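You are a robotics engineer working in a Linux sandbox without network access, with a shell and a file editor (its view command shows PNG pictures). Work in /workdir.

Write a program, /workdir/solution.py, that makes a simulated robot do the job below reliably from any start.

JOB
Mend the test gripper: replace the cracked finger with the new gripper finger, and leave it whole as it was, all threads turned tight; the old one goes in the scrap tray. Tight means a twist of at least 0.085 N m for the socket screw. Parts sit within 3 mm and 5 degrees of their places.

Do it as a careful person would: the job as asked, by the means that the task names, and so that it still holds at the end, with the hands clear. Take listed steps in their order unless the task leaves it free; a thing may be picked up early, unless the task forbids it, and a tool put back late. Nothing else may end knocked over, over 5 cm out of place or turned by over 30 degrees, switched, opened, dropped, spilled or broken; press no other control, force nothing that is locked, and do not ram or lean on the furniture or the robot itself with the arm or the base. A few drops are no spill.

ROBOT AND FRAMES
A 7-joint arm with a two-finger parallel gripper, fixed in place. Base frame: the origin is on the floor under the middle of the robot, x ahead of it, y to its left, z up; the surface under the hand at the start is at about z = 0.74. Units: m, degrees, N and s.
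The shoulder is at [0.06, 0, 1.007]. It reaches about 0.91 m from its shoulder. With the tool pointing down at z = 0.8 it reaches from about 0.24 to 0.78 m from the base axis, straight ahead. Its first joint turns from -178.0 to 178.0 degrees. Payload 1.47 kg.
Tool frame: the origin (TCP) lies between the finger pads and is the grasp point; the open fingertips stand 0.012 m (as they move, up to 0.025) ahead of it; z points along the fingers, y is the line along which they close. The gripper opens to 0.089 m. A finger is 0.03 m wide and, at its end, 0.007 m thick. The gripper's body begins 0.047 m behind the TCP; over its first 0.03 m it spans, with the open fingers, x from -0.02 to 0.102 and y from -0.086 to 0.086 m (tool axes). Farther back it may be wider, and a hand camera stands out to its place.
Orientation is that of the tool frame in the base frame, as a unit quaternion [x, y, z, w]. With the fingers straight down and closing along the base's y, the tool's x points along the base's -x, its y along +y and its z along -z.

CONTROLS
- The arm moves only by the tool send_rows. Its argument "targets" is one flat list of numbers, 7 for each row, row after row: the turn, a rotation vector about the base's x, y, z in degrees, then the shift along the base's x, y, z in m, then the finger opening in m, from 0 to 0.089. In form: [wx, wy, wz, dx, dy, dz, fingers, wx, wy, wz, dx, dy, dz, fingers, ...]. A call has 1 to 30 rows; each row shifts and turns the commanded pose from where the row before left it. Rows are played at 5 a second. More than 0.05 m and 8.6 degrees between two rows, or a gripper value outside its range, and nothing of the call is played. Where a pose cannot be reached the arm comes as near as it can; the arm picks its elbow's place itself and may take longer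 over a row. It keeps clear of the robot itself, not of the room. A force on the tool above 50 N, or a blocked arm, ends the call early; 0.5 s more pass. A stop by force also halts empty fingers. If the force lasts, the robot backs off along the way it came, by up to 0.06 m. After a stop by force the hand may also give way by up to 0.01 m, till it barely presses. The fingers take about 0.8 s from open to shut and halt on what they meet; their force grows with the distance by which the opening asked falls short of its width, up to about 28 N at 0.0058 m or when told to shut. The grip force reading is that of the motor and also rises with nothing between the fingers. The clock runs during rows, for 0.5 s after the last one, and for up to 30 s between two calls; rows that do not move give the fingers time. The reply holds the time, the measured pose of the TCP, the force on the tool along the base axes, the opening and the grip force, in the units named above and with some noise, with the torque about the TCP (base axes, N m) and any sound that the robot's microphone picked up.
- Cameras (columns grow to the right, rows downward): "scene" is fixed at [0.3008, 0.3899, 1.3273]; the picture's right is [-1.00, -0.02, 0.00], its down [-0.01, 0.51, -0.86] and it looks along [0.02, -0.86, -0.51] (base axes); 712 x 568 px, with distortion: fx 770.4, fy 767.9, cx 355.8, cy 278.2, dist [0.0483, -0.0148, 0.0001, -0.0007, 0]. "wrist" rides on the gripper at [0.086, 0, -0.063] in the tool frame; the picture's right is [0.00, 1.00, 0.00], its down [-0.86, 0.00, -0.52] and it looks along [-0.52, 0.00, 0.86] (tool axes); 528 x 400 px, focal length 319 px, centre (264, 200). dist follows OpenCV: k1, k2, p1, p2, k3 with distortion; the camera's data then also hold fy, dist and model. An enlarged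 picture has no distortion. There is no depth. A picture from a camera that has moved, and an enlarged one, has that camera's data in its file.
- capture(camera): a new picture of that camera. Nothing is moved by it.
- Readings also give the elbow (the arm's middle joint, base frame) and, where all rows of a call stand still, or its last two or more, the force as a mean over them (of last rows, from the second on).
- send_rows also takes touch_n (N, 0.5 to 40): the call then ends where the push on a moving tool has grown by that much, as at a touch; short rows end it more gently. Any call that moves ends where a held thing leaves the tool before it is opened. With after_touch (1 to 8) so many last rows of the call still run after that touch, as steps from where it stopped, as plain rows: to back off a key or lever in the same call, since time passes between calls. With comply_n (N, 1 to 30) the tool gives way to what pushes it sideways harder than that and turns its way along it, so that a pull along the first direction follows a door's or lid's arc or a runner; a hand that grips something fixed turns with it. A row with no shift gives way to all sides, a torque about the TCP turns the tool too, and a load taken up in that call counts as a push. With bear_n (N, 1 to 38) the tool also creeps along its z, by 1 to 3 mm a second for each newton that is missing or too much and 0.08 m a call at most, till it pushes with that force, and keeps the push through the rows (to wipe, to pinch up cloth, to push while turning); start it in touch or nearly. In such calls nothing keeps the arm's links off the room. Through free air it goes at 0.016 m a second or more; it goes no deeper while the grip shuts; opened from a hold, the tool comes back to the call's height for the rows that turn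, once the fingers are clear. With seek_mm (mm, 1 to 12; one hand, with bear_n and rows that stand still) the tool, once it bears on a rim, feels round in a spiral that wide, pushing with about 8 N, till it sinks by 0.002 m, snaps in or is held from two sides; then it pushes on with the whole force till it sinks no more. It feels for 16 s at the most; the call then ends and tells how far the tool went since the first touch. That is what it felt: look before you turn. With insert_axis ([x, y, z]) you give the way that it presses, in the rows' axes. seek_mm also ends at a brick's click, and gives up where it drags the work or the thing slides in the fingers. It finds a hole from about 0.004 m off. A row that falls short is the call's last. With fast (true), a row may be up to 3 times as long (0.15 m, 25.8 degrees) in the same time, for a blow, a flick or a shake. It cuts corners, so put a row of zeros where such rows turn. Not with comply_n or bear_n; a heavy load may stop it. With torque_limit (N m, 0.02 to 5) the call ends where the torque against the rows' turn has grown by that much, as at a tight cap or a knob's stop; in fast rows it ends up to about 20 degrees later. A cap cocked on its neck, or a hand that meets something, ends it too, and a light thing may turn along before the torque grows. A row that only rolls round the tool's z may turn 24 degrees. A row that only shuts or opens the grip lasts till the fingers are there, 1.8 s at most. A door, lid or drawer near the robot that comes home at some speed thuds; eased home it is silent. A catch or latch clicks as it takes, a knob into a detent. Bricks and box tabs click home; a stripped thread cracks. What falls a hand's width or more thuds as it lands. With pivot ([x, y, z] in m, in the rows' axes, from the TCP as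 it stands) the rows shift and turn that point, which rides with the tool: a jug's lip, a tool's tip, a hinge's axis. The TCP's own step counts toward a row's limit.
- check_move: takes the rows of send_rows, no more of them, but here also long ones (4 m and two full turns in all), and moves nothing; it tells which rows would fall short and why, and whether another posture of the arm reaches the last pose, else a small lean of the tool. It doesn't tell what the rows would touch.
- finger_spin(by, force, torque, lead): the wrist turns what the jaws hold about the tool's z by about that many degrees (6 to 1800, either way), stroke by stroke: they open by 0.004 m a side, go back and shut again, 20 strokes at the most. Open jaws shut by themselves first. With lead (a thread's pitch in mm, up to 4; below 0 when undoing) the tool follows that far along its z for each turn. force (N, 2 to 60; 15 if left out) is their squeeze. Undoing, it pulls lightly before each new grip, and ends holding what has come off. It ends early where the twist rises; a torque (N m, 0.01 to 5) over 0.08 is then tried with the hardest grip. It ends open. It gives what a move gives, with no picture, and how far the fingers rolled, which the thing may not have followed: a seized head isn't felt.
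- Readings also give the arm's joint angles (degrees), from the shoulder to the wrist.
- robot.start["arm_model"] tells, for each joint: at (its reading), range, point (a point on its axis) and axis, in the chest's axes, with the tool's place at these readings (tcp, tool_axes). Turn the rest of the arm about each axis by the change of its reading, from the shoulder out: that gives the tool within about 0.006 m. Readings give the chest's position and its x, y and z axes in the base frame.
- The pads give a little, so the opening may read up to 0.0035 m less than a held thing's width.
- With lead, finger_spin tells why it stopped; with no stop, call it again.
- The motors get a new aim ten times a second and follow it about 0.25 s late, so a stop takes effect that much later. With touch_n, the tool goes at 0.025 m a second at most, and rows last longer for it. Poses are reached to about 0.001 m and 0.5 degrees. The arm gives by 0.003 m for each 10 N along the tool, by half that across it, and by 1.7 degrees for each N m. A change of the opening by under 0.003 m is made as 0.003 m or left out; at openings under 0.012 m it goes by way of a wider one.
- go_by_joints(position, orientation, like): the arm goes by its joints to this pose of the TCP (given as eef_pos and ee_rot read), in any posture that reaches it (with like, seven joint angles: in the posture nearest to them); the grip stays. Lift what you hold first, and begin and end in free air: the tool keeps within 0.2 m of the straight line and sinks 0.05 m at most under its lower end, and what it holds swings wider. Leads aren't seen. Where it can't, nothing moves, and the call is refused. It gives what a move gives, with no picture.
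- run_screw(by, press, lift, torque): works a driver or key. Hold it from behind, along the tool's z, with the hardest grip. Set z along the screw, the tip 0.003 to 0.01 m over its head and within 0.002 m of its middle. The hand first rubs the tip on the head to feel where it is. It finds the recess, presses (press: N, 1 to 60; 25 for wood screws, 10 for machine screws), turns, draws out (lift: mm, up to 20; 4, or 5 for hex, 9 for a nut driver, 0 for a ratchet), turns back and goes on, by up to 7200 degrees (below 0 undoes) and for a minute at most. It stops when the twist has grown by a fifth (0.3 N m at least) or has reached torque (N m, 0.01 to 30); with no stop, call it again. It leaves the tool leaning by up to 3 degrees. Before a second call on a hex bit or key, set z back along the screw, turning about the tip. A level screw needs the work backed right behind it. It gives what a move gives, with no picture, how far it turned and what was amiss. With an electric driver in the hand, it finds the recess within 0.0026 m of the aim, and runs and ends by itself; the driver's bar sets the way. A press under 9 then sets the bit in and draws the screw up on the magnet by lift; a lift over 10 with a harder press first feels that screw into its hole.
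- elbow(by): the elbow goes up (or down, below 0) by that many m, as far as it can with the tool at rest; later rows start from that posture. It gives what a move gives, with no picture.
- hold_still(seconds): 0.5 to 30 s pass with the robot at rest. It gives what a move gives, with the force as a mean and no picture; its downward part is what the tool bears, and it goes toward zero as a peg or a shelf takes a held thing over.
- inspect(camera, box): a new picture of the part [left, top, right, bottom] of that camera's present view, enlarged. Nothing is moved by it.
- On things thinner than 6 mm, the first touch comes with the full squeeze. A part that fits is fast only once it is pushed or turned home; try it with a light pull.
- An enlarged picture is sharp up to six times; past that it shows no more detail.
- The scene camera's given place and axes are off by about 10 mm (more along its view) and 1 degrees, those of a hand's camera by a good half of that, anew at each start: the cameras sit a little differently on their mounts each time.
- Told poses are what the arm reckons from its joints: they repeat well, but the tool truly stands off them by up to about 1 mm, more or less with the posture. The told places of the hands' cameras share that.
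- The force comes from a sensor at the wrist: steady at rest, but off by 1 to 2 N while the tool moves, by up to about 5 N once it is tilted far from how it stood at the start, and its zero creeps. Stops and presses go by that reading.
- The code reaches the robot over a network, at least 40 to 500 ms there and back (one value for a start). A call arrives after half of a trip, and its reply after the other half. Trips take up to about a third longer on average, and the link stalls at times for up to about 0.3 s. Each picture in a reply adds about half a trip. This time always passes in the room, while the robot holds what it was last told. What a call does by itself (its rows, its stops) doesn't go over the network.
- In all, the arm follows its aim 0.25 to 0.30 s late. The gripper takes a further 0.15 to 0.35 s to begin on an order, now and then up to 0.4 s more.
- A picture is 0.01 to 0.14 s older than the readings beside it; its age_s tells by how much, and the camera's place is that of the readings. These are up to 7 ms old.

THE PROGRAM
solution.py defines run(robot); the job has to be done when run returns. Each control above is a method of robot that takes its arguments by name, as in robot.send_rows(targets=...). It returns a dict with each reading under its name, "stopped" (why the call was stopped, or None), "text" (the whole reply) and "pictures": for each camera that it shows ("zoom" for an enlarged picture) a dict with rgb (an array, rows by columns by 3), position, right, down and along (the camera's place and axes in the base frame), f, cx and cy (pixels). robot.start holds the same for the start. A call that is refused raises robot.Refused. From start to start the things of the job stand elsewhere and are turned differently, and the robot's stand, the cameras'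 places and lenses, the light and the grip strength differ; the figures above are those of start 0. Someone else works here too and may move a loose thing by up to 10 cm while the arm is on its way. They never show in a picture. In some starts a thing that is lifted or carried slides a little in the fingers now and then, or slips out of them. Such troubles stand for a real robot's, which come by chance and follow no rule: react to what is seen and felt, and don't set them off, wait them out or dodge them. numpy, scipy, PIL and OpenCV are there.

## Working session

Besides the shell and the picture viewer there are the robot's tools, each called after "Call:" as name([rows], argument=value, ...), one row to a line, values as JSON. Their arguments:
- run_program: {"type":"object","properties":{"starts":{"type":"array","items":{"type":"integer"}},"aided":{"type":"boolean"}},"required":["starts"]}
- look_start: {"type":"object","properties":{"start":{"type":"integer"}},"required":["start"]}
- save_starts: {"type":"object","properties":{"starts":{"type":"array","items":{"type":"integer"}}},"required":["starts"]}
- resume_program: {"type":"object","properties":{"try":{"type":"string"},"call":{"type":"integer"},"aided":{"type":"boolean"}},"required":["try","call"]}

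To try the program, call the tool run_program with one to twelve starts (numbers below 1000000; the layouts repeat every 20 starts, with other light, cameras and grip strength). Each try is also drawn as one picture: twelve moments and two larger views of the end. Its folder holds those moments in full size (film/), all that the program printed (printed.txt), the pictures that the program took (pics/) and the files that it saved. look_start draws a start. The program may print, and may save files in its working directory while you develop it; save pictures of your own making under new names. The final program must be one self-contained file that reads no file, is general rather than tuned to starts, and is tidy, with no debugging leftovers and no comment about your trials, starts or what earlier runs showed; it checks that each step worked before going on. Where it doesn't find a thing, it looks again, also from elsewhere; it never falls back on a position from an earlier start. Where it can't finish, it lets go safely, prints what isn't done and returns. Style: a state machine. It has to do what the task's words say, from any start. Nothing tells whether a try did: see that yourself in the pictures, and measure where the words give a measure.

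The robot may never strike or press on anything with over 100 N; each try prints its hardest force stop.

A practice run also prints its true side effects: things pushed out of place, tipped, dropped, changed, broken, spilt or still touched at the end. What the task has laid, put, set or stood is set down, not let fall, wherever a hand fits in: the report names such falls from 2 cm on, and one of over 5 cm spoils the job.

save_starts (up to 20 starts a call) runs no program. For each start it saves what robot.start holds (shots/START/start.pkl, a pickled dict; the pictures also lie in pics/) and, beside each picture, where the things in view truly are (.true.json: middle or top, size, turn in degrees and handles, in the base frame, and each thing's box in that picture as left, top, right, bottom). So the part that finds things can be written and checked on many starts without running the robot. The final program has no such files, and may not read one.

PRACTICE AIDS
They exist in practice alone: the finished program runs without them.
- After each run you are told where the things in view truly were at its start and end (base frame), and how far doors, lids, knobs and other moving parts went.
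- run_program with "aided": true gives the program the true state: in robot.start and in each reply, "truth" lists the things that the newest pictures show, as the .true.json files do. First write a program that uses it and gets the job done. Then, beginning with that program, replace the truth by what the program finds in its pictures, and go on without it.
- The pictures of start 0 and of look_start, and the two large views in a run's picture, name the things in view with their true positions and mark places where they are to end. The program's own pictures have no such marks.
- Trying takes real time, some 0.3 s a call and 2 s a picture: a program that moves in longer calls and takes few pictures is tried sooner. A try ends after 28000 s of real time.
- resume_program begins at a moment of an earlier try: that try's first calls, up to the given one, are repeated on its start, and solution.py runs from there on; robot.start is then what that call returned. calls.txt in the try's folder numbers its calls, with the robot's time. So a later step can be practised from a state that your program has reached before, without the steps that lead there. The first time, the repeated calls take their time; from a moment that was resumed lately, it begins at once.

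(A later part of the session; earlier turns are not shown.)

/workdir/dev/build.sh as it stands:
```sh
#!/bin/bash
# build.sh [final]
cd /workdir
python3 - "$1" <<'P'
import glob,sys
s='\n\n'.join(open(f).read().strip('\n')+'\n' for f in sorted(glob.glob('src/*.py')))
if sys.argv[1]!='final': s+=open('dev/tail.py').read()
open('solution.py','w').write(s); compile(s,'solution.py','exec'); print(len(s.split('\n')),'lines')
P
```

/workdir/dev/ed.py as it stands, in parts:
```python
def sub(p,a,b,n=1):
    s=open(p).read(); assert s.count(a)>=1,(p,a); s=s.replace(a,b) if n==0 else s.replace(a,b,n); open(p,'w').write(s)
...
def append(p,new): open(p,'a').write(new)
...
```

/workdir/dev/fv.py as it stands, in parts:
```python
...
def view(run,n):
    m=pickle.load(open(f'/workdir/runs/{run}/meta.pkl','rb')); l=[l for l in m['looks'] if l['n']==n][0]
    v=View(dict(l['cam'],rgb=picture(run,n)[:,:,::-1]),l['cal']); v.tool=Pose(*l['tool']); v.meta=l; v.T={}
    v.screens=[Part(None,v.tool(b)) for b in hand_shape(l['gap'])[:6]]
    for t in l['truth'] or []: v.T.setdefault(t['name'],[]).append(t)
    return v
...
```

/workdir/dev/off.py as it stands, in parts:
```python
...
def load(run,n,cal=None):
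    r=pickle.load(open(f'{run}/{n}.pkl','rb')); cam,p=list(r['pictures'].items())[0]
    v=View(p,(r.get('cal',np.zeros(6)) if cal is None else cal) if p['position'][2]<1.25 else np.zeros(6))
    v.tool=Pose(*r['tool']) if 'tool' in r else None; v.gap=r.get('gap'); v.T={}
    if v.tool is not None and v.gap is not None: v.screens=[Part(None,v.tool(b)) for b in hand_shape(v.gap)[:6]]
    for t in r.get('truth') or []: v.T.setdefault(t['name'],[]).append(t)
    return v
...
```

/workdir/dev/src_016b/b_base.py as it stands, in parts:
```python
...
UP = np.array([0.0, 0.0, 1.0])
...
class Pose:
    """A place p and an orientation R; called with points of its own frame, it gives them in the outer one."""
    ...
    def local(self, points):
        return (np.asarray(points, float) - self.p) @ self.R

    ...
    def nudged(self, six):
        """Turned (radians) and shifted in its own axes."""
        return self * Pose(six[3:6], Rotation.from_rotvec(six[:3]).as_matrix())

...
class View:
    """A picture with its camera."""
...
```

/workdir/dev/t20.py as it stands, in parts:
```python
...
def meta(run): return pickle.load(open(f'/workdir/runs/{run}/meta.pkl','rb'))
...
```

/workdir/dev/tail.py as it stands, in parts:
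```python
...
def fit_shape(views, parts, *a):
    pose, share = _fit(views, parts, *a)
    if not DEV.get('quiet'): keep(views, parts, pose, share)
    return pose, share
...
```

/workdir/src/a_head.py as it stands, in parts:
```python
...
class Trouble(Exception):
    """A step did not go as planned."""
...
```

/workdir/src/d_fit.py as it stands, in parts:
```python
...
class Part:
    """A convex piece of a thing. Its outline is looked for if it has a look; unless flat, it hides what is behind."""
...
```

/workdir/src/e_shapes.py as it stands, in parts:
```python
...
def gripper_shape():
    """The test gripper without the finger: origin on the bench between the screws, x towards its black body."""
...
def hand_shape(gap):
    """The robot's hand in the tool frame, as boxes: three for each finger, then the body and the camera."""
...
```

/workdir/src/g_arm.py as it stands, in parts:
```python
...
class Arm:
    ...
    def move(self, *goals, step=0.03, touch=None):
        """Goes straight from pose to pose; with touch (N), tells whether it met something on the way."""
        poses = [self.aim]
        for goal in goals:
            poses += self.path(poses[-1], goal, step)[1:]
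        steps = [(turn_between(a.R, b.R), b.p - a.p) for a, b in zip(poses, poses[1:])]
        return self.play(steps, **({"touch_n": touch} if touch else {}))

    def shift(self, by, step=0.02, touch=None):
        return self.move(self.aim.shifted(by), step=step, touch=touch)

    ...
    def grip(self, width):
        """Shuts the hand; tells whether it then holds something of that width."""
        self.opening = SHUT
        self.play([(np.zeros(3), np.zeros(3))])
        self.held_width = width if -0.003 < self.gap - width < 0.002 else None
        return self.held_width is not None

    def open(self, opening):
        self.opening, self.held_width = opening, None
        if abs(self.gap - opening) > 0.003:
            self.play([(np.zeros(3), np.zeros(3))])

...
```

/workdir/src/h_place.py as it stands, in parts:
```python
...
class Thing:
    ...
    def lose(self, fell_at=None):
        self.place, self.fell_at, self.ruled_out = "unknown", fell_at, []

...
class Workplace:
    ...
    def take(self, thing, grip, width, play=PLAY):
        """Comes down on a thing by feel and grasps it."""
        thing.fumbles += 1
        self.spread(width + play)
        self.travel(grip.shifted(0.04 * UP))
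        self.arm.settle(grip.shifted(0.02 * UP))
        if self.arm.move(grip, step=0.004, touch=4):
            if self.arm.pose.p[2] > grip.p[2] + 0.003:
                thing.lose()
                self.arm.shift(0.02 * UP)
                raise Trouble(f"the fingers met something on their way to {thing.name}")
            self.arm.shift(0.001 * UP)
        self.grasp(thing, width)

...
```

```bash
cd /workdir; cat src/c_cal.py src/d_fit.py src/f_find.py; cat dev/ed.py; cat dev/lg.py
```

```text
# ---------------------------------------------------------------- the hand camera's mount

PATCH_STEP = 0.0003


def lettering_patch(view, frame, half):
    grid = level_grid(frame, half, PATCH_STEP)
    return blur(grey(view.sample(grid)), 1.5), grid


def fit_mount(views, guess):
    """Finds the hand camera's mounting error from several views of the lettering on the gripper's body.

    Gives the error, the lettering's frame and the worst misfit in m.
    """
    error, frame = np.zeros(6), guess
    marks = np.array([[x, y, 0.0] for x in (-0.003, 0.003) for y in (-0.025, 0.025)])
    for _ in range(3):
        for view in views:
            view.pose = view.told.nudged(error)
        patch, grid = lettering_patch(views[0], frame, (0.022, 0.046))
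        ink = cv2.boxFilter(np.clip(patch - blur(patch, 8), 0, None), -1, (26, 190))[110:-110, 40:-40]
        frame = Pose(grid[110:-110, 40:-40].reshape(-1, 3)[ink.argmax()], frame.R)
        template, _ = lettering_patch(views[0], frame, (0.008, 0.034))
        in_template = marks[:, :2] / PATCH_STEP + (np.array(template.shape[::-1]) - 1) / 2
        seen = []
        for view in views:
            patch, grid = lettering_patch(view, frame, (0.024, 0.050))
            corner = cv2.minMaxLoc(cv2.matchTemplate(patch, template, cv2.TM_CCOEFF_NORMED))[3]
            warp = np.float32([[1, 0, corner[0]], [0, 1, corner[1]]])
            try:
                likeness, warp = cv2.findTransformECC(template, patch, warp, cv2.MOTION_AFFINE, (3, 60, 1e-6), None, 1)
            except cv2.error:
                continue
            if likeness > 0.8:
                found = (in_template @ warp[:, :2].T + warp[:, 2]) * PATCH_STEP
                seen.append((view, view.project(grid[0, 0] + found @ frame.R[:, :2].T)))

        def misfit(x):
            spots = []
            for view, pixels in seen:
                view.pose = view.told.nudged(x[:6])
                spots.append(view.on_level(pixels, x[6])[:, :2])
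            spread = np.array(spots) - np.mean(spots, 0)
            return np.r_[spread.ravel(), 0.3 * (x[6] - guess.p[2]), 0.003 * x[:6]] * 1000

        solved = least_squares(misfit, np.r_[error, frame.p[2]], x_scale=1e-3)
        error = solved.x[:6]
        frame = Pose([*frame.p[:2], solved.x[6]], frame.R)
    worst = np.abs(misfit(solved.x)[:-7]).max() / 1000 if len(seen) >= len(views) - 1 else 1.0
    return error, frame, worst

# ---------------------------------------------------------------- fitting shapes to pictures

def box(x, y, z):
    return np.stack(np.meshgrid(x, y, z, indexing="ij"), -1).reshape(-1, 3).astype(float)


def prism(radius, z, sides=24, at=(0.0, 0.0), start=0.0):
    angles = np.radians(start + np.arange(sides) * 360.0 / sides)
    return np.array([[at[0] + radius * np.cos(a), at[1] + radius * np.sin(a), c] for c in z for a in angles])


def rounded_box(half, radius, z):
    angles = np.radians([0, 45, 90])
    corner = np.array([[np.cos(a) * np.cos(b), np.sin(a) * np.cos(b), np.sin(b)] for a in angles for b in angles])
    corner = np.array(half) - radius + radius * corner
    return np.concatenate([corner * signs for signs in box((-1, 1), (-1, 1), (-1, 1))]) + [0, 0, z]


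def cue(rgb, look):
    """A measure that is high on things of that look; steel mirrors what is near, so any change counts for it."""
    r, g, b = np.moveaxis(np.log(rgb + 12), -1, 0)
    if look == "steel":
        return np.stack([2 * (r - g), b - g, (r + g + b) / 6], -1)
    return {"red": r - g, "blue": b - r, "dark": -(r + g + b) / 3}[look]


class Part:
    """A convex piece of a thing. Its outline is looked for if it has a look; unless flat, it hides what is behind."""

    def __init__(self, look, corners):
        self.look, self.corners = look, np.array(corners, float)
        self.walls = None
        if np.linalg.matrix_rank(self.corners - self.corners[0], 1e-6) == 3:
            self.walls = np.unique(ConvexHull(self.corners).equations.round(6), axis=0)

    def hides(self, points, eye):
        start = points @ self.walls[:, :3].T + self.walls[:, 3] + 0.0002
        rate = (eye - points) @ self.walls[:, :3].T
        crossing = -start / np.where(np.abs(rate) < 1e-9, 1e-9, rate)
        return np.where(rate <= -1e-9, crossing, 0).max(1) < np.where(rate > -1e-9, crossing, 1).min(1)


def outline(view, pose, parts, spacing=4.0):
    """Points along a shape's outline in a view: for each part its look, its points and their outward normals."""
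    eye, found = pose.local(view.pose.p), []
    for part in parts:
        if part.look is None:
            continue
        pixels = view.project(pose(part.corners)).astype(np.float32)
        order = cv2.convexHull(pixels, returnPoints=False).ravel()
        corners, sides = part.corners[order], np.roll(pixels[order], -1, 0) - pixels[order]
        lengths = np.linalg.norm(sides, axis=1) + 1e-6
        ends = np.cumsum(lengths)
        along = np.arange(spacing / 2, ends[-1], max(spacing, ends[-1] / 250))
        i = np.searchsorted(ends, along)
        share = (1 - (ends[i] - along) / lengths[i])[:, None]
        points = corners[i] * (1 - share) + np.roll(corners, -1, 0)[i] * share
        normals = np.column_stack([sides[i, 1], -sides[i, 0]]) / lengths[i, None]
        keep = np.ones(len(points), bool)
        for other in parts:
            if other is not part and other.walls is not None and len(points):
                keep &= ~other.hides(points, eye)
        if keep.any():
            found.append((part.look, points[keep], normals[keep]))
    return found


def find_edges(view, look, pixels, normals, reach):
    """Looks for an edge along each normal; gives how far out it lies (pixels) and how strong it is."""
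    offsets = np.arange(-round(2 * reach) - 6, round(2 * reach) + 7) / 2
    tangents = normals[:, ::-1] * [1, -1]
    profile = sum(sample(view.rgb, (pixels + t * tangents)[:, None] + offsets[:, None] * normals[:, None])
                  for t in (-2, -1, 0, 1, 2)) / 5
    measure = cue(profile, look)
    drop = (measure[:, :-6] + measure[:, 1:-5] - measure[:, 5:-1] - measure[:, 6:]) / 2
    drop = np.linalg.norm(drop, axis=-1) if drop.ndim == 3 else drop
    offsets = offsets[3:-3]
    summit = (drop >= np.roll(drop, 1, 1)) & (drop >= np.roll(drop, -1, 1)) & (np.abs(offsets) <= reach)
    best = (drop * summit * np.exp(-0.5 * (offsets / reach) ** 2)).argmax(1)
    rows = np.arange(len(best))
    steep = np.linalg.norm(profile[:, 5:-1] - profile[:, 1:-5], axis=-1) * (np.abs(offsets - offsets[best, None]) < 2)
    steep = np.clip(steep - 0.6 * steep.max(1, keepdims=True), 0, None) + 1e-9
    return steep @ offsets / steep.sum(1), (drop * summit)[rows, best]


def fit_shape(views, parts, place, count, reach, prior=None, in_view=0.0):
    """Moves a shape onto the edges that the views show.

    place(x) gives its pose for `count` numbers that start at 0, and prior(x) may add misfits in m. The edges are
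    looked for within `reach` (m) at first. Gives the pose and the share of the visible outline that lies on
    edges; if less of the outline than `in_view` is visible, that counts against it.
    """
    x = np.zeros(count)
    spans = [reach, reach]
    while spans[-1] > 0.0008:
        spans.append(spans[-1] * 0.6)
    for span in spans:
        pose, seen, whole = place(x), [], 0
        for view in views:
            for look, points, normals in outline(view, pose, parts):
                whole, visible = whole + len(points), view.shows(pose(points))
                if not visible.any():
                    continue
                points, normals = points[visible], normals[visible]
                pixel = np.median(view.pose.local(pose(points))[:, 2]) / view.f
                at = view.project(pose(points))
                out, strength = find_edges(view, look, at, normals, max(2.0, span / pixel))
                weight = np.clip(strength / 0.08 - 0.3, 0, 1)
                seen.append((view, points, normals, (at * normals).sum(1) + out, weight, pixel))
        if not seen:
            return pose, 0.0

        def misfit(x):
            pose = place(x)
            return np.concatenate([((view.project(pose(points)) * normals).sum(1) - edge) * pixel
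                                   for view, points, normals, edge, _, pixel in seen])

        def slopes(function):
            return np.column_stack([(function(x + d) - function(x)) / 1e-5 for d in np.eye(count) * 1e-5])

        weight = np.concatenate([s[4] for s in seen])
        off, slope = misfit(x), slopes(misfit)
        extra, extra_slope = (prior(x), slopes(prior)) if prior else (np.zeros(0), np.zeros((0, count)))
        change = np.zeros(count)
        for _ in range(6):
            w = weight / (1 + ((off + slope @ change) / (span / 4)) ** 2)
            normal = slope.T @ (slope * w[:, None]) + extra_slope.T @ extra_slope + 1e-5 * np.eye(count)
            change = -np.linalg.solve(normal, slope.T @ (w * off) + extra_slope.T @ extra)
        x = x + change
    size = np.linalg.norm(np.ptp(np.concatenate([part.corners for part in parts]), axis=0))
    limit = np.concatenate([np.full(len(s[1]), max(0.0004, 0.006 * size, 1.2 * s[5])) for s in seen])
    return place(x), np.sum((np.abs(misfit(x)) < limit) & (weight > 0.3)) / max(len(limit), 60, in_view * whole)


def fit_best(views, parts, places, count, reach, prior=None):
    """fit_shape from several starts; gives the fit with most of its outline on edges."""
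    return max((fit_shape(views, parts, place, count, reach, prior) for place in places), key=lambda fit: fit[1])


def fit_freely(views, parts, starts, rounds):
    """Fits a shape in all six directions from some poses, and then again and again from round about the best fits."""
    corners = np.concatenate([part.corners for part in parts])
    middle = Pose((corners.min(0) + corners.max(0)) / 2, np.eye(3))
    size, random = np.linalg.norm(np.ptp(corners, axis=0)), np.random.default_rng(0)
    stiffness = np.array([0.02, 0.02, 0.02, 0, 0, 0])

    def fit(start):
        return fit_shape(views, parts, lambda x: (start * middle).nudged(x) * middle.inverse(), 6, 0.002 + 0.03 * size,
                         lambda x: stiffness * x, 0.55)

    fits = sorted(map(fit, starts), key=lambda fit: -fit[1])
    for _ in range(rounds):
        if fits[0][1] > 0.85:
            break
        hops = random.normal(0, [0.15] * 3 + [0.06 * size] * 3, (40, 6))
        starts = [(fits[i % min(5, len(fits))][0] * middle).nudged(hop) * middle.inverse() for i, hop in enumerate(hops)]
        fits = sorted(fits + [fit(start) for start in starts], key=lambda fit: -fit[1])
    return fits[0]


def run_end(evidence):
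    """Index at which a run of positive evidence ends."""
    return int(np.cumsum(np.clip(evidence, -0.2, 0.2)).argmax())

# ---------------------------------------------------------------- searching pictures for things

def difference(view, earlier):
    """How much each pixel differs from all near it in an earlier view, leaving out changes of the light."""
    rows, columns = np.indices(view.rgb.shape[:2])
    now = np.log(blur(view.rgb, 0.8) + 12)
    then = np.log(blur(earlier.sample(view.on_level(np.dstack([columns, rows]), BENCH + 0.01)), 0.8) + 12)
    now -= cv2.medianBlur(np.uint8(np.clip((now - then) * 100 + 128, 0, 255)), 51).astype(np.float32) / 100 - 1.28
    near = np.ones((3, 3), np.uint8)
    return np.maximum(now - cv2.dilate(then, near), cv2.erode(then, near) - now).max(-1)


def colour_maps(view):
    """For each kind of colour, a picture from -1 (not that colour) to 1; 0 where the hand is in the way."""
    r, g, b = np.moveaxis(np.log(blur(view.rgb, 0.8) + 12), -1, 0)
    greenness = g - (r + b) / 2
    bench = (greenness > 0.08) & (greenness < 0.2) & (g >= np.median(g) - 0.3)
    if bench.sum() < 500:
        bench = greenness >= np.percentile(greenness, 95)
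    warm, cool, light = (m - np.median(m[bench]) for m in (r - g, b - g, g))
    maps = {"bench": np.minimum((0.065 - np.abs(warm)) / 0.025, (0.2 - np.abs(cool)) / 0.05),
            "red": (warm - 0.5) / 0.1,
            "blue": (b - r - 0.35) / 0.15,
            "dark": (-light - 0.3) / 0.15,
            "cream": np.minimum.reduce([(warm - 0.08) / 0.03, (0.35 - warm) / 0.05, (light + 0.3) / 0.15])}
    if view.earlier:
        maps["changed"] = np.minimum((difference(view, view.earlier) - 0.1) / 0.06, 0.5 - 1.5 * maps["bench"])
    seen = np.ones(g.shape, np.uint8)
    for part in view.screens:
        corners = part.corners[view.pose.local(part.corners)[:, 2] > 0.01]
        if len(corners) > 2:
            cv2.fillConvexPoly(seen, cv2.convexHull(np.int32(view.project(corners))), 0)
    seen = cv2.erode(seen, np.ones((9, 9), np.uint8))
    return {name: np.float32(np.clip(m, -1, 1) * seen) for name, m in maps.items()}


def find_pattern(views, marks, around, half, step, yaws, allowed=None):
    """Searches level places within `half` of a point for a pattern; gives its frame on the bench and a score up to 1.

    Each mark is (colour, weight, x range, y range, height over the bench). allowed(points) may rule places out.
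    """
    size = int(max(np.hypot(x, y) for _, _, xs, ys, _ in marks for x in xs for y in ys) / step) + 2
    grid = level_grid(Pose([around[0], around[1], BENCH], np.eye(3)), [half + size * step] * 2, step)
    maps, layers = [colour_maps(view) for view in views], {}
    for colour, z in {(mark[0], mark[4]) for mark in marks}:
        layer = sum(view.sample(grid + z * UP, blur(m[colour], 0.3 * step * view.f / (view.pose.p[2] - BENCH)))
                    for view, m in zip(views, maps))
        layers[colour, z] = np.clip(layer, -1, 1)
    places = grid[size:-size, size:-size]
    barred = ~allowed(places) if allowed else np.zeros(places.shape[:2], bool)
    best = (-1.0, Pose.flat(places[0, 0], 0))
    for yaw in yaws:
        kernels = {key: np.zeros((2 * size + 1,) * 2, np.float32) for key in layers}
        for colour, weight, xs, ys, z in marks:
            corners = (box(xs, ys, [0])[[0, 1, 3, 2]] @ turn(UP, yaw).T)[:, :2] / step + size
            area = cv2.fillConvexPoly(np.zeros_like(kernels[colour, z]), np.int32(corners * 16), 1.0, shift=4)
            kernels[colour, z] += weight * area / area.sum()
        score = sum(cv2.matchTemplate(layers[key], kernels[key], cv2.TM_CCORR) for key in layers)
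        score = np.where(barred, -1, blur(score, 1.0) / sum(abs(mark[1]) for mark in marks))
        if score.max() > best[0]:
            best = (float(score.max()), Pose.flat(places.reshape(-1, 3)[score.argmax()], yaw))
    return best[1], best[0]


def search(views, marks, around, half, step, period=360, allowed=None):
    """find_pattern over all headings, and then more finely near the best."""
    rough, _ = find_pattern(views, marks, around, half, step, np.arange(0, period, 10), allowed)
    return find_pattern(views, marks, rough.p, 2 * step, step / 3, rough.yaw + np.arange(-8, 9, 2))
def sub(p,a,b,n=1):
    s=open(p).read(); assert s.count(a)>=1,(p,a); s=s.replace(a,b) if n==0 else s.replace(a,b,n); open(p,'w').write(s)
def between(p,a,b,new):
    s=open(p).read(); i=s.index(a); j=s.index(b,i) if b else len(s); open(p,'w').write(s[:i]+new+s[j:])
def append(p,new): open(p,'a').write(new)
A,B,D,E,F,G,H,I,J=('/workdir/src/'+x+'.py' for x in('a_head','b_base','d_fit','e_shapes','f_find','g_arm','h_place','i_key','j_job'))
import json,sys,numpy as np
from scipy.spatial.transform import Rotation as Rot
run=sys.argv[1]; a,b=int(sys.argv[2]),int(sys.argv[3]); names=sys.argv[4:] 
for l in open(f'/workdir/runs/{run}/log.jsonl'):
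    e=json.loads(l); r=e['reply']
    if not a<=e['n']<=b or 'eef_pos' not in r: continue
    R=Rot.from_quat(r['ee_rot']).as_matrix(); p=np.array(r['eef_pos'])
    opt={k:v for k,v in e['args'].items() if k not in('targets','position','orientation','like')}
    s=f"{e['n']} {e['tag'][:12]} t{r['t']} r{len(e['args'].get('targets',[]))//7} {' '.join(f'{k[:4]}={v}' for k,v in opt.items())} p{np.round(p*1000,1).tolist()} y{np.degrees(np.arctan2(R[1,0],R[0,0])):.0f} F{r['ft_force']} T{r['wrist_torque']} g{r['finger_gap']*1000:.1f}"
    for t in r.get('truth',[]):
        for n in names:
            if n=='q': continue
            if n.lstrip('@') in t['name']:
                c=np.array(t['centre']); s+=f" |{t['name'][:5]} {np.round(((c-p)@R if n[0]=='@' else c)*1000).astype(int).tolist()} y{t['yaw']:.0f} t{t['tilt']}"
    if 'q' in names: s+=' q'+str(r['joint angles'])
    odd=[x for x in r['text'].split('\n') if not x.startswith(('t:','eef_pos','ee_rot','ft_force','mean force','wrist_torque','finger_gap','grip_force','joint angles','elbow','joints allow','chest'))]
    print(s,' '.join(odd)[:int(__import__('os').environ.get('W',90))])
```

```bash
cd /workdir; ls runs/017_start4 runs/017_start4/pics | head -30; python3 - <<'P'
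import json,glob
f=glob.glob('shots/*/pics/*scene*.true.json')[0]
d=json.load(open(f)); 
for t in (d if isinstance(d,list) else d.get('things',d)): print(str(t)[:260])
P
```

```text
runs/017_start4:
calls.txt
film
film.png
log.jsonl
meta.pkl
notes.txt
pics
printed.txt
solution.py

runs/017_start4/pics:
000_scene.json
000_scene.png
000_wrist.json
000_wrist.png
001_scene.json
001_scene.png
006_wrist.json
006_wrist.png
008_wrist.json
008_wrist.png
011_wrist.json
011_wrist.png
013_wrist.json
013_wrist.png
016_wrist.json
016_wrist.png
018_wrist.json
018_wrist.png
{'name': 'gripper finger', 'centre': [0.458, 0.197, 0.75], 'size': [0.025, 0.124, 0.02], 'yaw': 26.0, 'tilt': 0, 'foot_top_z': [0.74, 0.76], 'box': [391, 245, 442, 299]}
{'name': 'socket screw', 'centre': [0.497, 0.407, 0.773], 'size': [0.01, 0.01, 0.021], 'yaw': -45.0, 'tilt': 0, 'foot_top_z': [0.763, 0.784], 'box': [284, 284, 291, 291]}
{'name': 'socket screw', 'centre': [0.479, 0.388, 0.773], 'size': [0.01, 0.01, 0.021], 'yaw': -45.0, 'tilt': 0, 'foot_top_z': [0.763, 0.784], 'box': [301, 287, 308, 294]}
{'name': 'cracked finger', 'centre': [0.46, 0.373, 0.778], 'size': [0.025, 0.124, 0.02], 'yaw': -45.0, 'tilt': 0, 'foot_top_z': [0.768, 0.788], 'box': [278, 282, 359, 312]}
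{'name': 'scrap', 'top': [0.329, 0.527, 0.744], 'size': [0.094, 0.144], 'yaw': -45.0}
{'name': 'scrap tray', 'centre': [0.329, 0.527, 0.754], 'size': [0.1, 0.15, 0.028], 'yaw': -45.0, 'tilt': 0, 'foot_top_z': [0.74, 0.768], 'box': [192, 367, 327, 465]}
{'name': 'hex key', 'centre': [0.648, 0.274, 0.797], 'size': [0.016, 0.056, 0.102], 'yaw': -34.0, 'tilt': 2, 'foot_top_z': [0.745, 0.849], 'handles': [[0.648, 0.273, 0.839]], 'box': [301, 170, 336, 210]}
{'name': 'tool block', 'centre': [0.628, 0.29, 0.756], 'size': [0.104, 0.048, 0.032], 'yaw': -34.0, 'tilt': 0, 'foot_top_z': [0.74, 0.772], 'box': [298, 199, 333, 254]}
```

```bash
cd /workdir; cat > dev/plate.py <<'P'
import sys,pickle,glob,numpy as np
from PIL import Image
src=''.join(open(f).read() for f in sorted(glob.glob('/workdir/src/*.py')))
exec(src)
for run in sys.argv[1:]:
    m=pickle.load(open(f'runs/{run}/meta.pkl','rb'))
    L=[l for l in m['looks'] if l['tag'] in('calibrate','survey')]
    last=[l for l in m['looks'] if l['tag']=='take_key'][0]
    frame=Pose(*last['frame']); views=[]
    for l in L:
        f=glob.glob(f"runs/{run}/pics/{l['n']:03d}_*.png")[0]
        if 'zoom' in f: continue
        v=View({**l['cam'],'rgb':np.array(Image.open(f).convert('RGB'))},last['cal'])
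        v.screens=[Part(None,Pose(*l['tool'])(c)) for c in hand_shape(l['gap'])[:6]]
        views.append(v)
    sh=gripper_shape()
    for z0 in (0,0.002):
        pose,share=fit_shape(views,sh,lambda x:frame.nudged([0,0,x[0],x[1],x[2],x[3]+z0]),4,0.002)
        print(run,np.round(frame.local(pose.p)*1000,2),round(share,2),len(views))
P
export OMP_NUM_THREADS=1; python3 dev/plate.py 017_start4 017_start1 017_start2 017_start5 017_start6
python3 - <<'P'
import json,glob
# all touch stops with an empty hand pointing down
for run in sorted(glob.glob('/workdir/runs/01[4-7]*')):
    try: L=[json.loads(l) for l in open(run+'/log.jsonl')]
    except: continue
    for e in L:
        r=e['reply']
        if e['args'].get('touch_n')==4 and r.get('stopped'):
            print(run[-12:],e['n'],e['tag'],round(r['eef_pos'][2]*1000,1),round(r['finger_gap']*1000,1),[round(x,2) for x in r['ee_rot']])
P
```

```text
/014_start15 227 stow_key 845.3 15.5 [0.94, 0.35, 0.01, -0.0]
s/015_start1 212 stow_key 839.9 15.6 [0.75, 0.66, 0.07, -0.06]
/015_start10 242 stow_key 838.9 15.5 [0.91, -0.41, -0.02, -0.01]
/015_start10 569 stow_key 838.3 15.5 [0.91, -0.41, 0.0, 0.0]
/015_start11 190 stow_key 838.6 15.6 [0.95, -0.3, -0.0, -0.0]
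/015_start11 416 stow_key 838.5 15.6 [0.95, -0.31, -0.0, -0.0]
s/015_start3 168 stow_key 838.8 15.7 [0.88, 0.47, -0.0, -0.0]
s/015_start3 384 stow_key 838.4 15.7 [0.88, 0.47, -0.0, 0.0]
s/015_start7 180 stow_key 839.2 15.5 [0.97, -0.23, 0.0, -0.0]
s/015_start7 386 stow_key 838.9 15.5 [0.97, -0.24, 0.0, -0.0]
s/016_start1 156 undo 906.8 31.2 [0.66, 0.73, 0.18, 0.02]
/016_start17 318 fetch_stray 772.5 20.0 [-0.33, 0.95, -0.0, 0.0]
/016_start17 331 fetch_stray 772.5 20.0 [-0.32, 0.95, 0.0, 0.0]
/016_start17 345 fetch_stray 772.5 20.4 [-0.32, 0.95, 0.0, -0.0]
/016_start17 358 fetch_stray 772.6 19.6 [-0.31, 0.95, -0.0, 0.0]
s/017_start4 344 fetch_stray 774.1 20.4 [0.96, -0.27, 0.0, -0.0]
s/017_start4 358 fetch_stray 774.2 20.4 [0.27, 0.96, 0.0, -0.0]
s/017_start4 369 fetch_stray 774.1 19.6 [0.96, -0.27, 0.0, 0.0]
s/017_start4 383 fetch_stray 774.2 20.0 [0.27, 0.96, -0.0, 0.0]Traceback (most recent call last):
  File "/workdir/dev/plate.py", line 11, in <module>
    f=glob.glob(f"runs/{run}/pics/{l['n']:03d}_*.png")[0]
      ~~~~~~~~~~~~~~~~~~~~~~~~~~~~~~~~~~~~~~~~~~~~~~~~^^^
IndexError: list index out of range
```

```bash
cd /workdir; sed -i 's|        f=glob.glob(f"runs/{run}/pics/{l\[.n.\]:03d}_\*.png")\[0\]|        f=(glob.glob(f"runs/{run}/pics/{l['"'"'n'"'"']:03d}_*.png") or ["zoom"])[0]|' dev/plate.py; export OMP_NUM_THREADS=1; python3 dev/plate.py 017_start4 017_start1 017_start2 017_start5 017_start6; cat dev/fv.py | head -30
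```

```text
017_start4 [-1.71  0.81 -0.96] 0.13 4
017_start4 [-1.51  0.85 -0.76] 0.13 4
017_start1 [-0.11  1.22 -0.69] 0.33 4
017_start1 [0.44 1.16 1.37] 0.35 4
017_start2 [-0.54 -0.08 -0.79] 0.2 7
017_start2 [-0.65 -0.02 -0.31] 0.21 7
017_start5 [ 2.32  1.87 -2.46] 0.2 3
017_start5 [ 0.97 -0.47  4.35] 0.21 3
017_start6 [0.52 0.14 1.35] 0.35 7
017_start6 [0.72 0.27 1.88] 0.35 7
# fv.py RUN cols width n1 n2 ... : draws the last fit made with the picture of call n (n+ = best fit)
exec(open('/workdir/dev/off.py').read())
def picture(run,n):
    m=pickle.load(open(f'/workdir/runs/{run}/meta.pkl','rb')); i=[l['n'] for l in m['looks']].index(n)
    return cv2.imread([f for f in sorted(glob.glob(f'/workdir/runs/{run}/pics/*.png'),key=lambda f:int(f.split('/')[-1].split('_')[0])) if '/000_' not in f and 'scene' not in f][i])
def view(run,n):
    m=pickle.load(open(f'/workdir/runs/{run}/meta.pkl','rb')); l=[l for l in m['looks'] if l['n']==n][0]
    v=View(dict(l['cam'],rgb=picture(run,n)[:,:,::-1]),l['cal']); v.tool=Pose(*l['tool']); v.meta=l; v.T={}
    v.screens=[Part(None,v.tool(b)) for b in hand_shape(l['gap'])[:6]]
    for t in l['truth'] or []: v.T.setdefault(t['name'],[]).append(t)
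    return v
if __name__=='__main__':
    ims=[]; run=sys.argv[1]
    for a in sys.argv[4:]:
        if ':' in a: run,a=a.split(':')
        m=pickle.load(open(f'/workdir/runs/{run}/meta.pkl','rb'))
        n=int(a); im=cv2.resize(picture(run,n),None,fx=2,fy=2,interpolation=cv2.INTER_CUBIC)
        fs=[(f['share'],px) for f in m['fits'] for k,px in f['px'] if k==n]
        for f in fs[-3:]:
            for q in np.float32(f[1]): cv2.circle(im,tuple(int(round((c+0.5)*2-0.5)) for c in q),2,(0,255,255),-1)
        cv2.putText(im,f"{run[4:]} {n} {fs[-1][0]:.2f}" if fs else f'{run[4:]} {n}',(8,36),0,1.2,(255,0,255),2); ims.append(im)
    mont('/workdir/dev/m.png',ims,int(sys.argv[2]),int(sys.argv[3]))
```

```bash
cd /workdir; cat > dev/plate.py <<'P'
import sys
runs=sys.argv[1:]; __name__='x'
exec(open('/workdir/dev/fv.py').read())
for run in runs:
    m=pickle.load(open(f'runs/{run}/meta.pkl','rb'))
    L=[l for l in m['looks'] if l['tag'] in('calibrate','survey') and l['cam']['f']<400]
    last=[l for l in m['looks'] if l['tag']=='take_key'][0]
    frame=Pose(*last['frame']); views=[view(run,l['n']) for l in L]
    for v in views: v.pose=v.told.nudged(last['cal'])
    sh=gripper_shape()
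    for z0 in (0,0.002):
        pose,share=fit_shape(views,sh,lambda x:frame.nudged([0,0,x[0],x[1],x[2],x[3]+z0]),4,0.002)
        print(run,np.round(frame.local(pose.p)*1000,2),round(share,2),len(views))
P
export OMP_NUM_THREADS=1; python3 dev/plate.py 017_start4 017_start1 017_start2 017_start5 017_start6
```

```text
017_start4 [ 0.51 -0.12 -0.52] 0.95 10
017_start4 [ 0.51 -0.12 -0.52] 0.95 10
017_start1 [-0.79  0.18 -1.02] 0.96 10
017_start1 [-0.79  0.18 -1.02] 0.96 10
017_start2 [-0.63 -0.02 -0.16] 0.94 10
017_start2 [-0.66 -0.01 -0.17] 0.94 10
017_start5 [-1.42  0.41 -0.16] 0.9 10
017_start5 [-1.42  0.41 -0.16] 0.9 10
017_start6 [-0.11 -0.51 -0.22] 0.97 10
017_start6 [-0.11 -0.51 -0.21] 0.97 10
```

```bash
cd /workdir; python3 dev/fv.py 017_start4 2 700 349 351; grep -h "gauge_key" runs/017_start{1,4,6}/notes.txt | head -12; grep -h "take the" runs/017_start{4,17,2}/notes.txt | cut -c1-150 | head -40
```

```text
[44 t74]    gauge_key [-16.7, -0.6, 91.4]
[307 t533]    gauge_key [-15.3, -0.3, 91.9]
[48 t78]    gauge_key [-15.0, 0.0, 90.7]
[111 t186]    gauge_key [0.9, -0.2, 99.6]
[319 t534]    gauge_key [-57.0, -0.2, 89.6]
[448 t916]    gauge_key [-31.8, -0.2, 84.1]
[63 t107]    gauge_key [-0.2, -0.9, 92.7]
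[319 t558]    gauge_key [0.8, -0.9, 92.6]
[42 t69]    take the hex key hold [-15.8, -0.0, 91.1] [9.9, 0.0] pitch 12 true centre [-7.6, -1.2, 40.7]
[193 t332]    take the front screw hold [-3.2, -0.0, 37.5] [0.0, 0.0] pitch 0 true centre [-3.6, -0.4, 26.6]
[222 t382]    take the rear screw hold [1.9, 0.0, 36.5] [0.1, -0.0] pitch 0 true centre [1.7, -0.9, 26.5]
[247 t422]    take the cracked finger hold [41.3, -0.0, 29.3] [0.0, 0.0] pitch 0 true centre [2.7, -3.8, 19.3]
[274 t466]    take the new finger hold [41.0, 0.0, 29.7] [0.1, -0.0] pitch 0 true centre [3.1, -3.0, 19.6]
[313 t526]    take the hex key hold [-24.4, -0.0, 89.7] [14.8, 0.0] pitch 13 true centre [-11.7, -0.8, 40.2]
[397 t814]    take the hex key hold [9.7, 0.0, 23.3] [-56.8, -0.0] pitch 0 true centre [-40.7, 0.7, 16.6]
[420 t863]    take the hex key hold [27.9, -0.0, 58.5] [-40.2, 0.0] pitch 45 true centre [-7.4, 1.0, 22.2]
[442 t907]    take the hex key hold [-31.4, 0.0, 87.0] [19.5, -0.0] pitch 20 true centre [-14.1, -1.8, 37.0]
[576 t1129]    take the hex key hold [-24.6, -0.0, 90.0] [14.8, 0.0] pitch 15 true centre [-10.8, -0.9, 38.5]
[39 t66]    take the hex key hold [0.1, 0.0, 92.7] [0.0, -0.0] pitch 2 true centre [0.1, 1.7, 41.6]
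[181 t317]    take the front screw hold [-3.2, -0.0, 36.8] [0.1, 0.0] pitch 0 true centre [-3.5, 1.2, 26.2]
[214 t373]    take the rear screw hold [3.1, -0.0, 36.7] [-0.0, 0.0] pitch 0 true centre [2.7, 0.9, 26.3]
[241 t417]    take the cracked finger hold [41.5, 0.0, 29.2] [-0.1, -0.0] pitch 0 true centre [3.8, -1.8, 19.3]
[265 t456]    take the new finger hold [41.4, -0.0, 28.5] [0.1, 0.0] pitch 0 true centre [1.8, -1.5, 18.5]
[304 t517]    take the hex key hold [0.2, 0.0, 92.7] [-0.1, -0.0] pitch 2 true centre [-1.0, 1.2, 41.7]
[39 t73]    take the new finger hold [-41.0, -0.0, 28.6] [0.1, 0.0] pitch 0 true centre [-5.0, 2.2, 18.7]
[57 t108]    take the hex key hold [0.1, -0.0, 93.0] [0.2, 0.0] pitch 2 true centre [1.4, -0.1, 42.0]
[198 t376]    take the front screw hold [-3.0, 0.0, 36.7] [0.0, 0.0] pitch 0 true centre [-2.8, -0.3, 26.2]
[228 t432]    take the rear screw hold [2.3, 0.0, 37.6] [-0.1, -0.0] pitch 0 true centre [2.7, -0.6, 25.9]
[253 t477]    take the cracked finger hold [41.2, 0.0, 29.7] [0.0, -0.0] pitch 0 true centre [4.7, -2.3, 19.7]
[281 t524]    take the new finger hold [41.7, -0.0, 28.8] [0.1, 0.0] pitch 0 true centre [4.3, -2.5, 18.7]
[320 t596]    take the hex key hold [0.2, 0.0, 92.6] [-0.3, -0.0] pitch 0 true centre [0.8, -0.7, 41.6]
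```

View /workdir/dev/m.png

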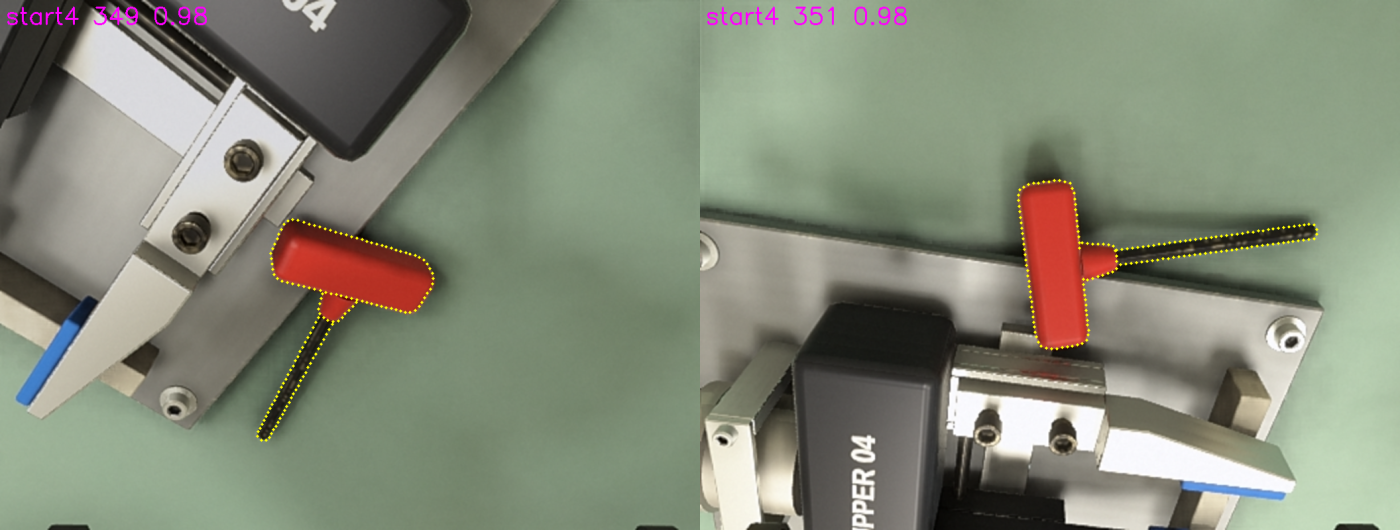

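```bash
cd /workdir; python3 - <<'P'
exec(open('/workdir/dev/ed.py').read())
sub(H,'''        if self.arm.move(grip, step=0.004, touch=4):
            if self.arm.pose.p[2] > grip.p[2] + 0.003:
                thing.lose()
                self.arm.shift(0.02 * UP)
                raise Trouble(f"the fingers met something on their way to {thing.name}")
            self.arm.shift(0.001 * UP)
''','''        if self.arm.move(grip, step=0.004, touch=4) and self.arm.pose.p[2] > grip.p[2] + 0.005:
            thing.lose()
            self.arm.shift(0.02 * UP)
            raise Trouble(f"the fingers met something on their way to {thing.name}")
''')
P
cat dev/drops.py; for p in 014 015 016 017; do python3 dev/drops.py $p | cut -c1-170; done
```

```text
# where dropped things went
exec(open('/workdir/dev/off.py').read())
for run in sorted(glob.glob(f'/workdir/runs/{sys.argv[1]}*')):
    L=[json.loads(l) for l in open(run+'/log.jsonl')]
    m=pickle.load(open(run+'/meta.pkl','rb')); fr=[l['frame'] for l in m['looks'] if l['frame']]
    if not fr: continue
    F=Pose(*fr[-1])
    for i,e in enumerate(L):
        r=e['reply']
        if 'left the tool' in r.get('text',''):
            print(run[-12:],e['n'],e['tag'],'tcp',np.round(F.local(r['eef_pos'])*1000),r['text'][:0])
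            seen={}
            for e2 in L[i+1:i+25]:
                for t in e2['reply'].get('truth',[]) or []:
                    if t['name'] in('socket screw','hex key','gripper finger'): seen[(t['name'],tuple(np.round(F.local(t['centre'])*200)))]=(e2['n'],t['name'],np.round(F.local(t['centre'])*1000).tolist(),t.get('tilt'),round(wrap(t['yaw']-F.yaw)))
            for v in seen.values(): print('    ',v)
/014_start15 292 fit_new tcp [-101. -115.   68.] 
     (293, 'gripper finger', [-121.0, -151.0, 10.0], 0, -29)
     (293, 'socket screw', [-78.0, -85.0, 4.0], 81, -1)
     (293, 'socket screw', [-102.0, -109.0, 14.0], 80, -11)
     (293, 'hex key', [-49.0, -197.0, 57.0], 0, -94)
s/015_start2 199 stow_key tcp [ -1. -39. 172.] 
     (200, 'gripper finger', [-137.0, -69.0, 10.0], 0, 180)
     (200, 'socket screw', [14.0, 1.0, 38.0], 0, 60)
     (200, 'socket screw', [-12.0, 1.0, 38.0], 0, 85)
     (200, 'hex key', [-42.0, 38.0, 59.0], 180, 107)
s/015_start9 126 undo tcp [-11.  -0. 183.] 
     (127, 'gripper finger', [-138.0, -159.0, 10.0], 0, 144)
     (127, 'socket screw', [13.0, -0.0, 33.0], 0, -90)
     (127, 'socket screw', [-13.0, 1.0, 33.0], 0, -90)
     (127, 'hex key', [44.0, 7.0, 60.0], 90, -103)
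s/016_start5 39 turn_new tcp [-107. -173.   72.] 
     (63, 'gripper finger', [-84.0, -163.0, 10.0], 0, -175)
     (63, 'socket screw', [13.0, 2.0, 33.0], 0, -90)
     (63, 'socket screw', [-13.0, 1.0, 33.0], 0, -90)
     (63, 'hex key', [-0.0, -167.0, 57.0], 2, -86)
s/016_start9 292 fetch_stray tcp [ -19. -124.   46.] 
     (316, 'gripper finger', [-139.0, -158.0, 10.0], 0, 143)
     (316, 'socket screw', [14.0, 1.0, 38.0], 0, 81)
     (316, 'socket screw', [-13.0, 0.0, 38.0], 0, -73)
     (307, 'hex key', [-19.0, -131.0, 8.0], 90, 81)
     (308, 'hex key', [-19.0, -131.0, 23.0], 90, 36)
     (309, 'hex key', [23.0, -147.0, 76.0], 62, -111)
     (312, 'hex key', [63.0, -176.0, 94.0], 7, -112)
     (311, 'hex key', [62.0, -176.0, 94.0], 7, -112)
     (316, 'hex key', [64.0, -175.0, 86.0], 7, -112)
     (315, 'hex key', [62.0, -178.0, 85.0], 7, -112)
s/016_start9 374 insert_screw tcp [-138. -125.   72.] 
     (381, 'gripper finger', [-139.0, -158.0, 10.0], 0, 142)
     (381, 'socket screw', [14.0, 1.0, 38.0], 0, 81)
     (381, 'socket screw', [-119.0, -90.0, 4.0], 81, -24)
     (381, 'hex key', [63.0, -174.0, 57.0], 0, -81)
s/017_start4 328 tighten tcp [-13.   1. 132.] 
     (352, 'gripper finger', [-37.0, 4.0, 38.0], 0, -90)
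     (352, 'socket screw', [12.0, 1.0, 38.0], 0, 33)
     (352, 'socket screw', [-14.0, 0.0, 38.0], 0, 94)
     (352, 'hex key', [-43.0, -60.0, 10.0], 82, -104)
s/017_start4 399 fetch_stray tcp [-118. -110.   50.] 
     (423, 'gripper finger', [-37.0, 4.0, 38.0], 0, -90)
     (423, 'socket screw', [12.0, 1.0, 38.0], 0, 33)
     (423, 'socket screw', [-14.0, 0.0, 38.0], 0, 94)
     (420, 'hex key', [-66.0, -85.0, 8.0], 90, -169)
     (421, 'hex key', [-66.0, -85.0, 23.0], 90, 54)
     (422, 'hex key', [61.0, -134.0, 68.0], 27, 34)
     (423, 'hex key', [146.0, -165.0, 93.0], 1, 119)
```

```bash
cd /workdir; dev/build.sh
```

```text
2068 lines
```

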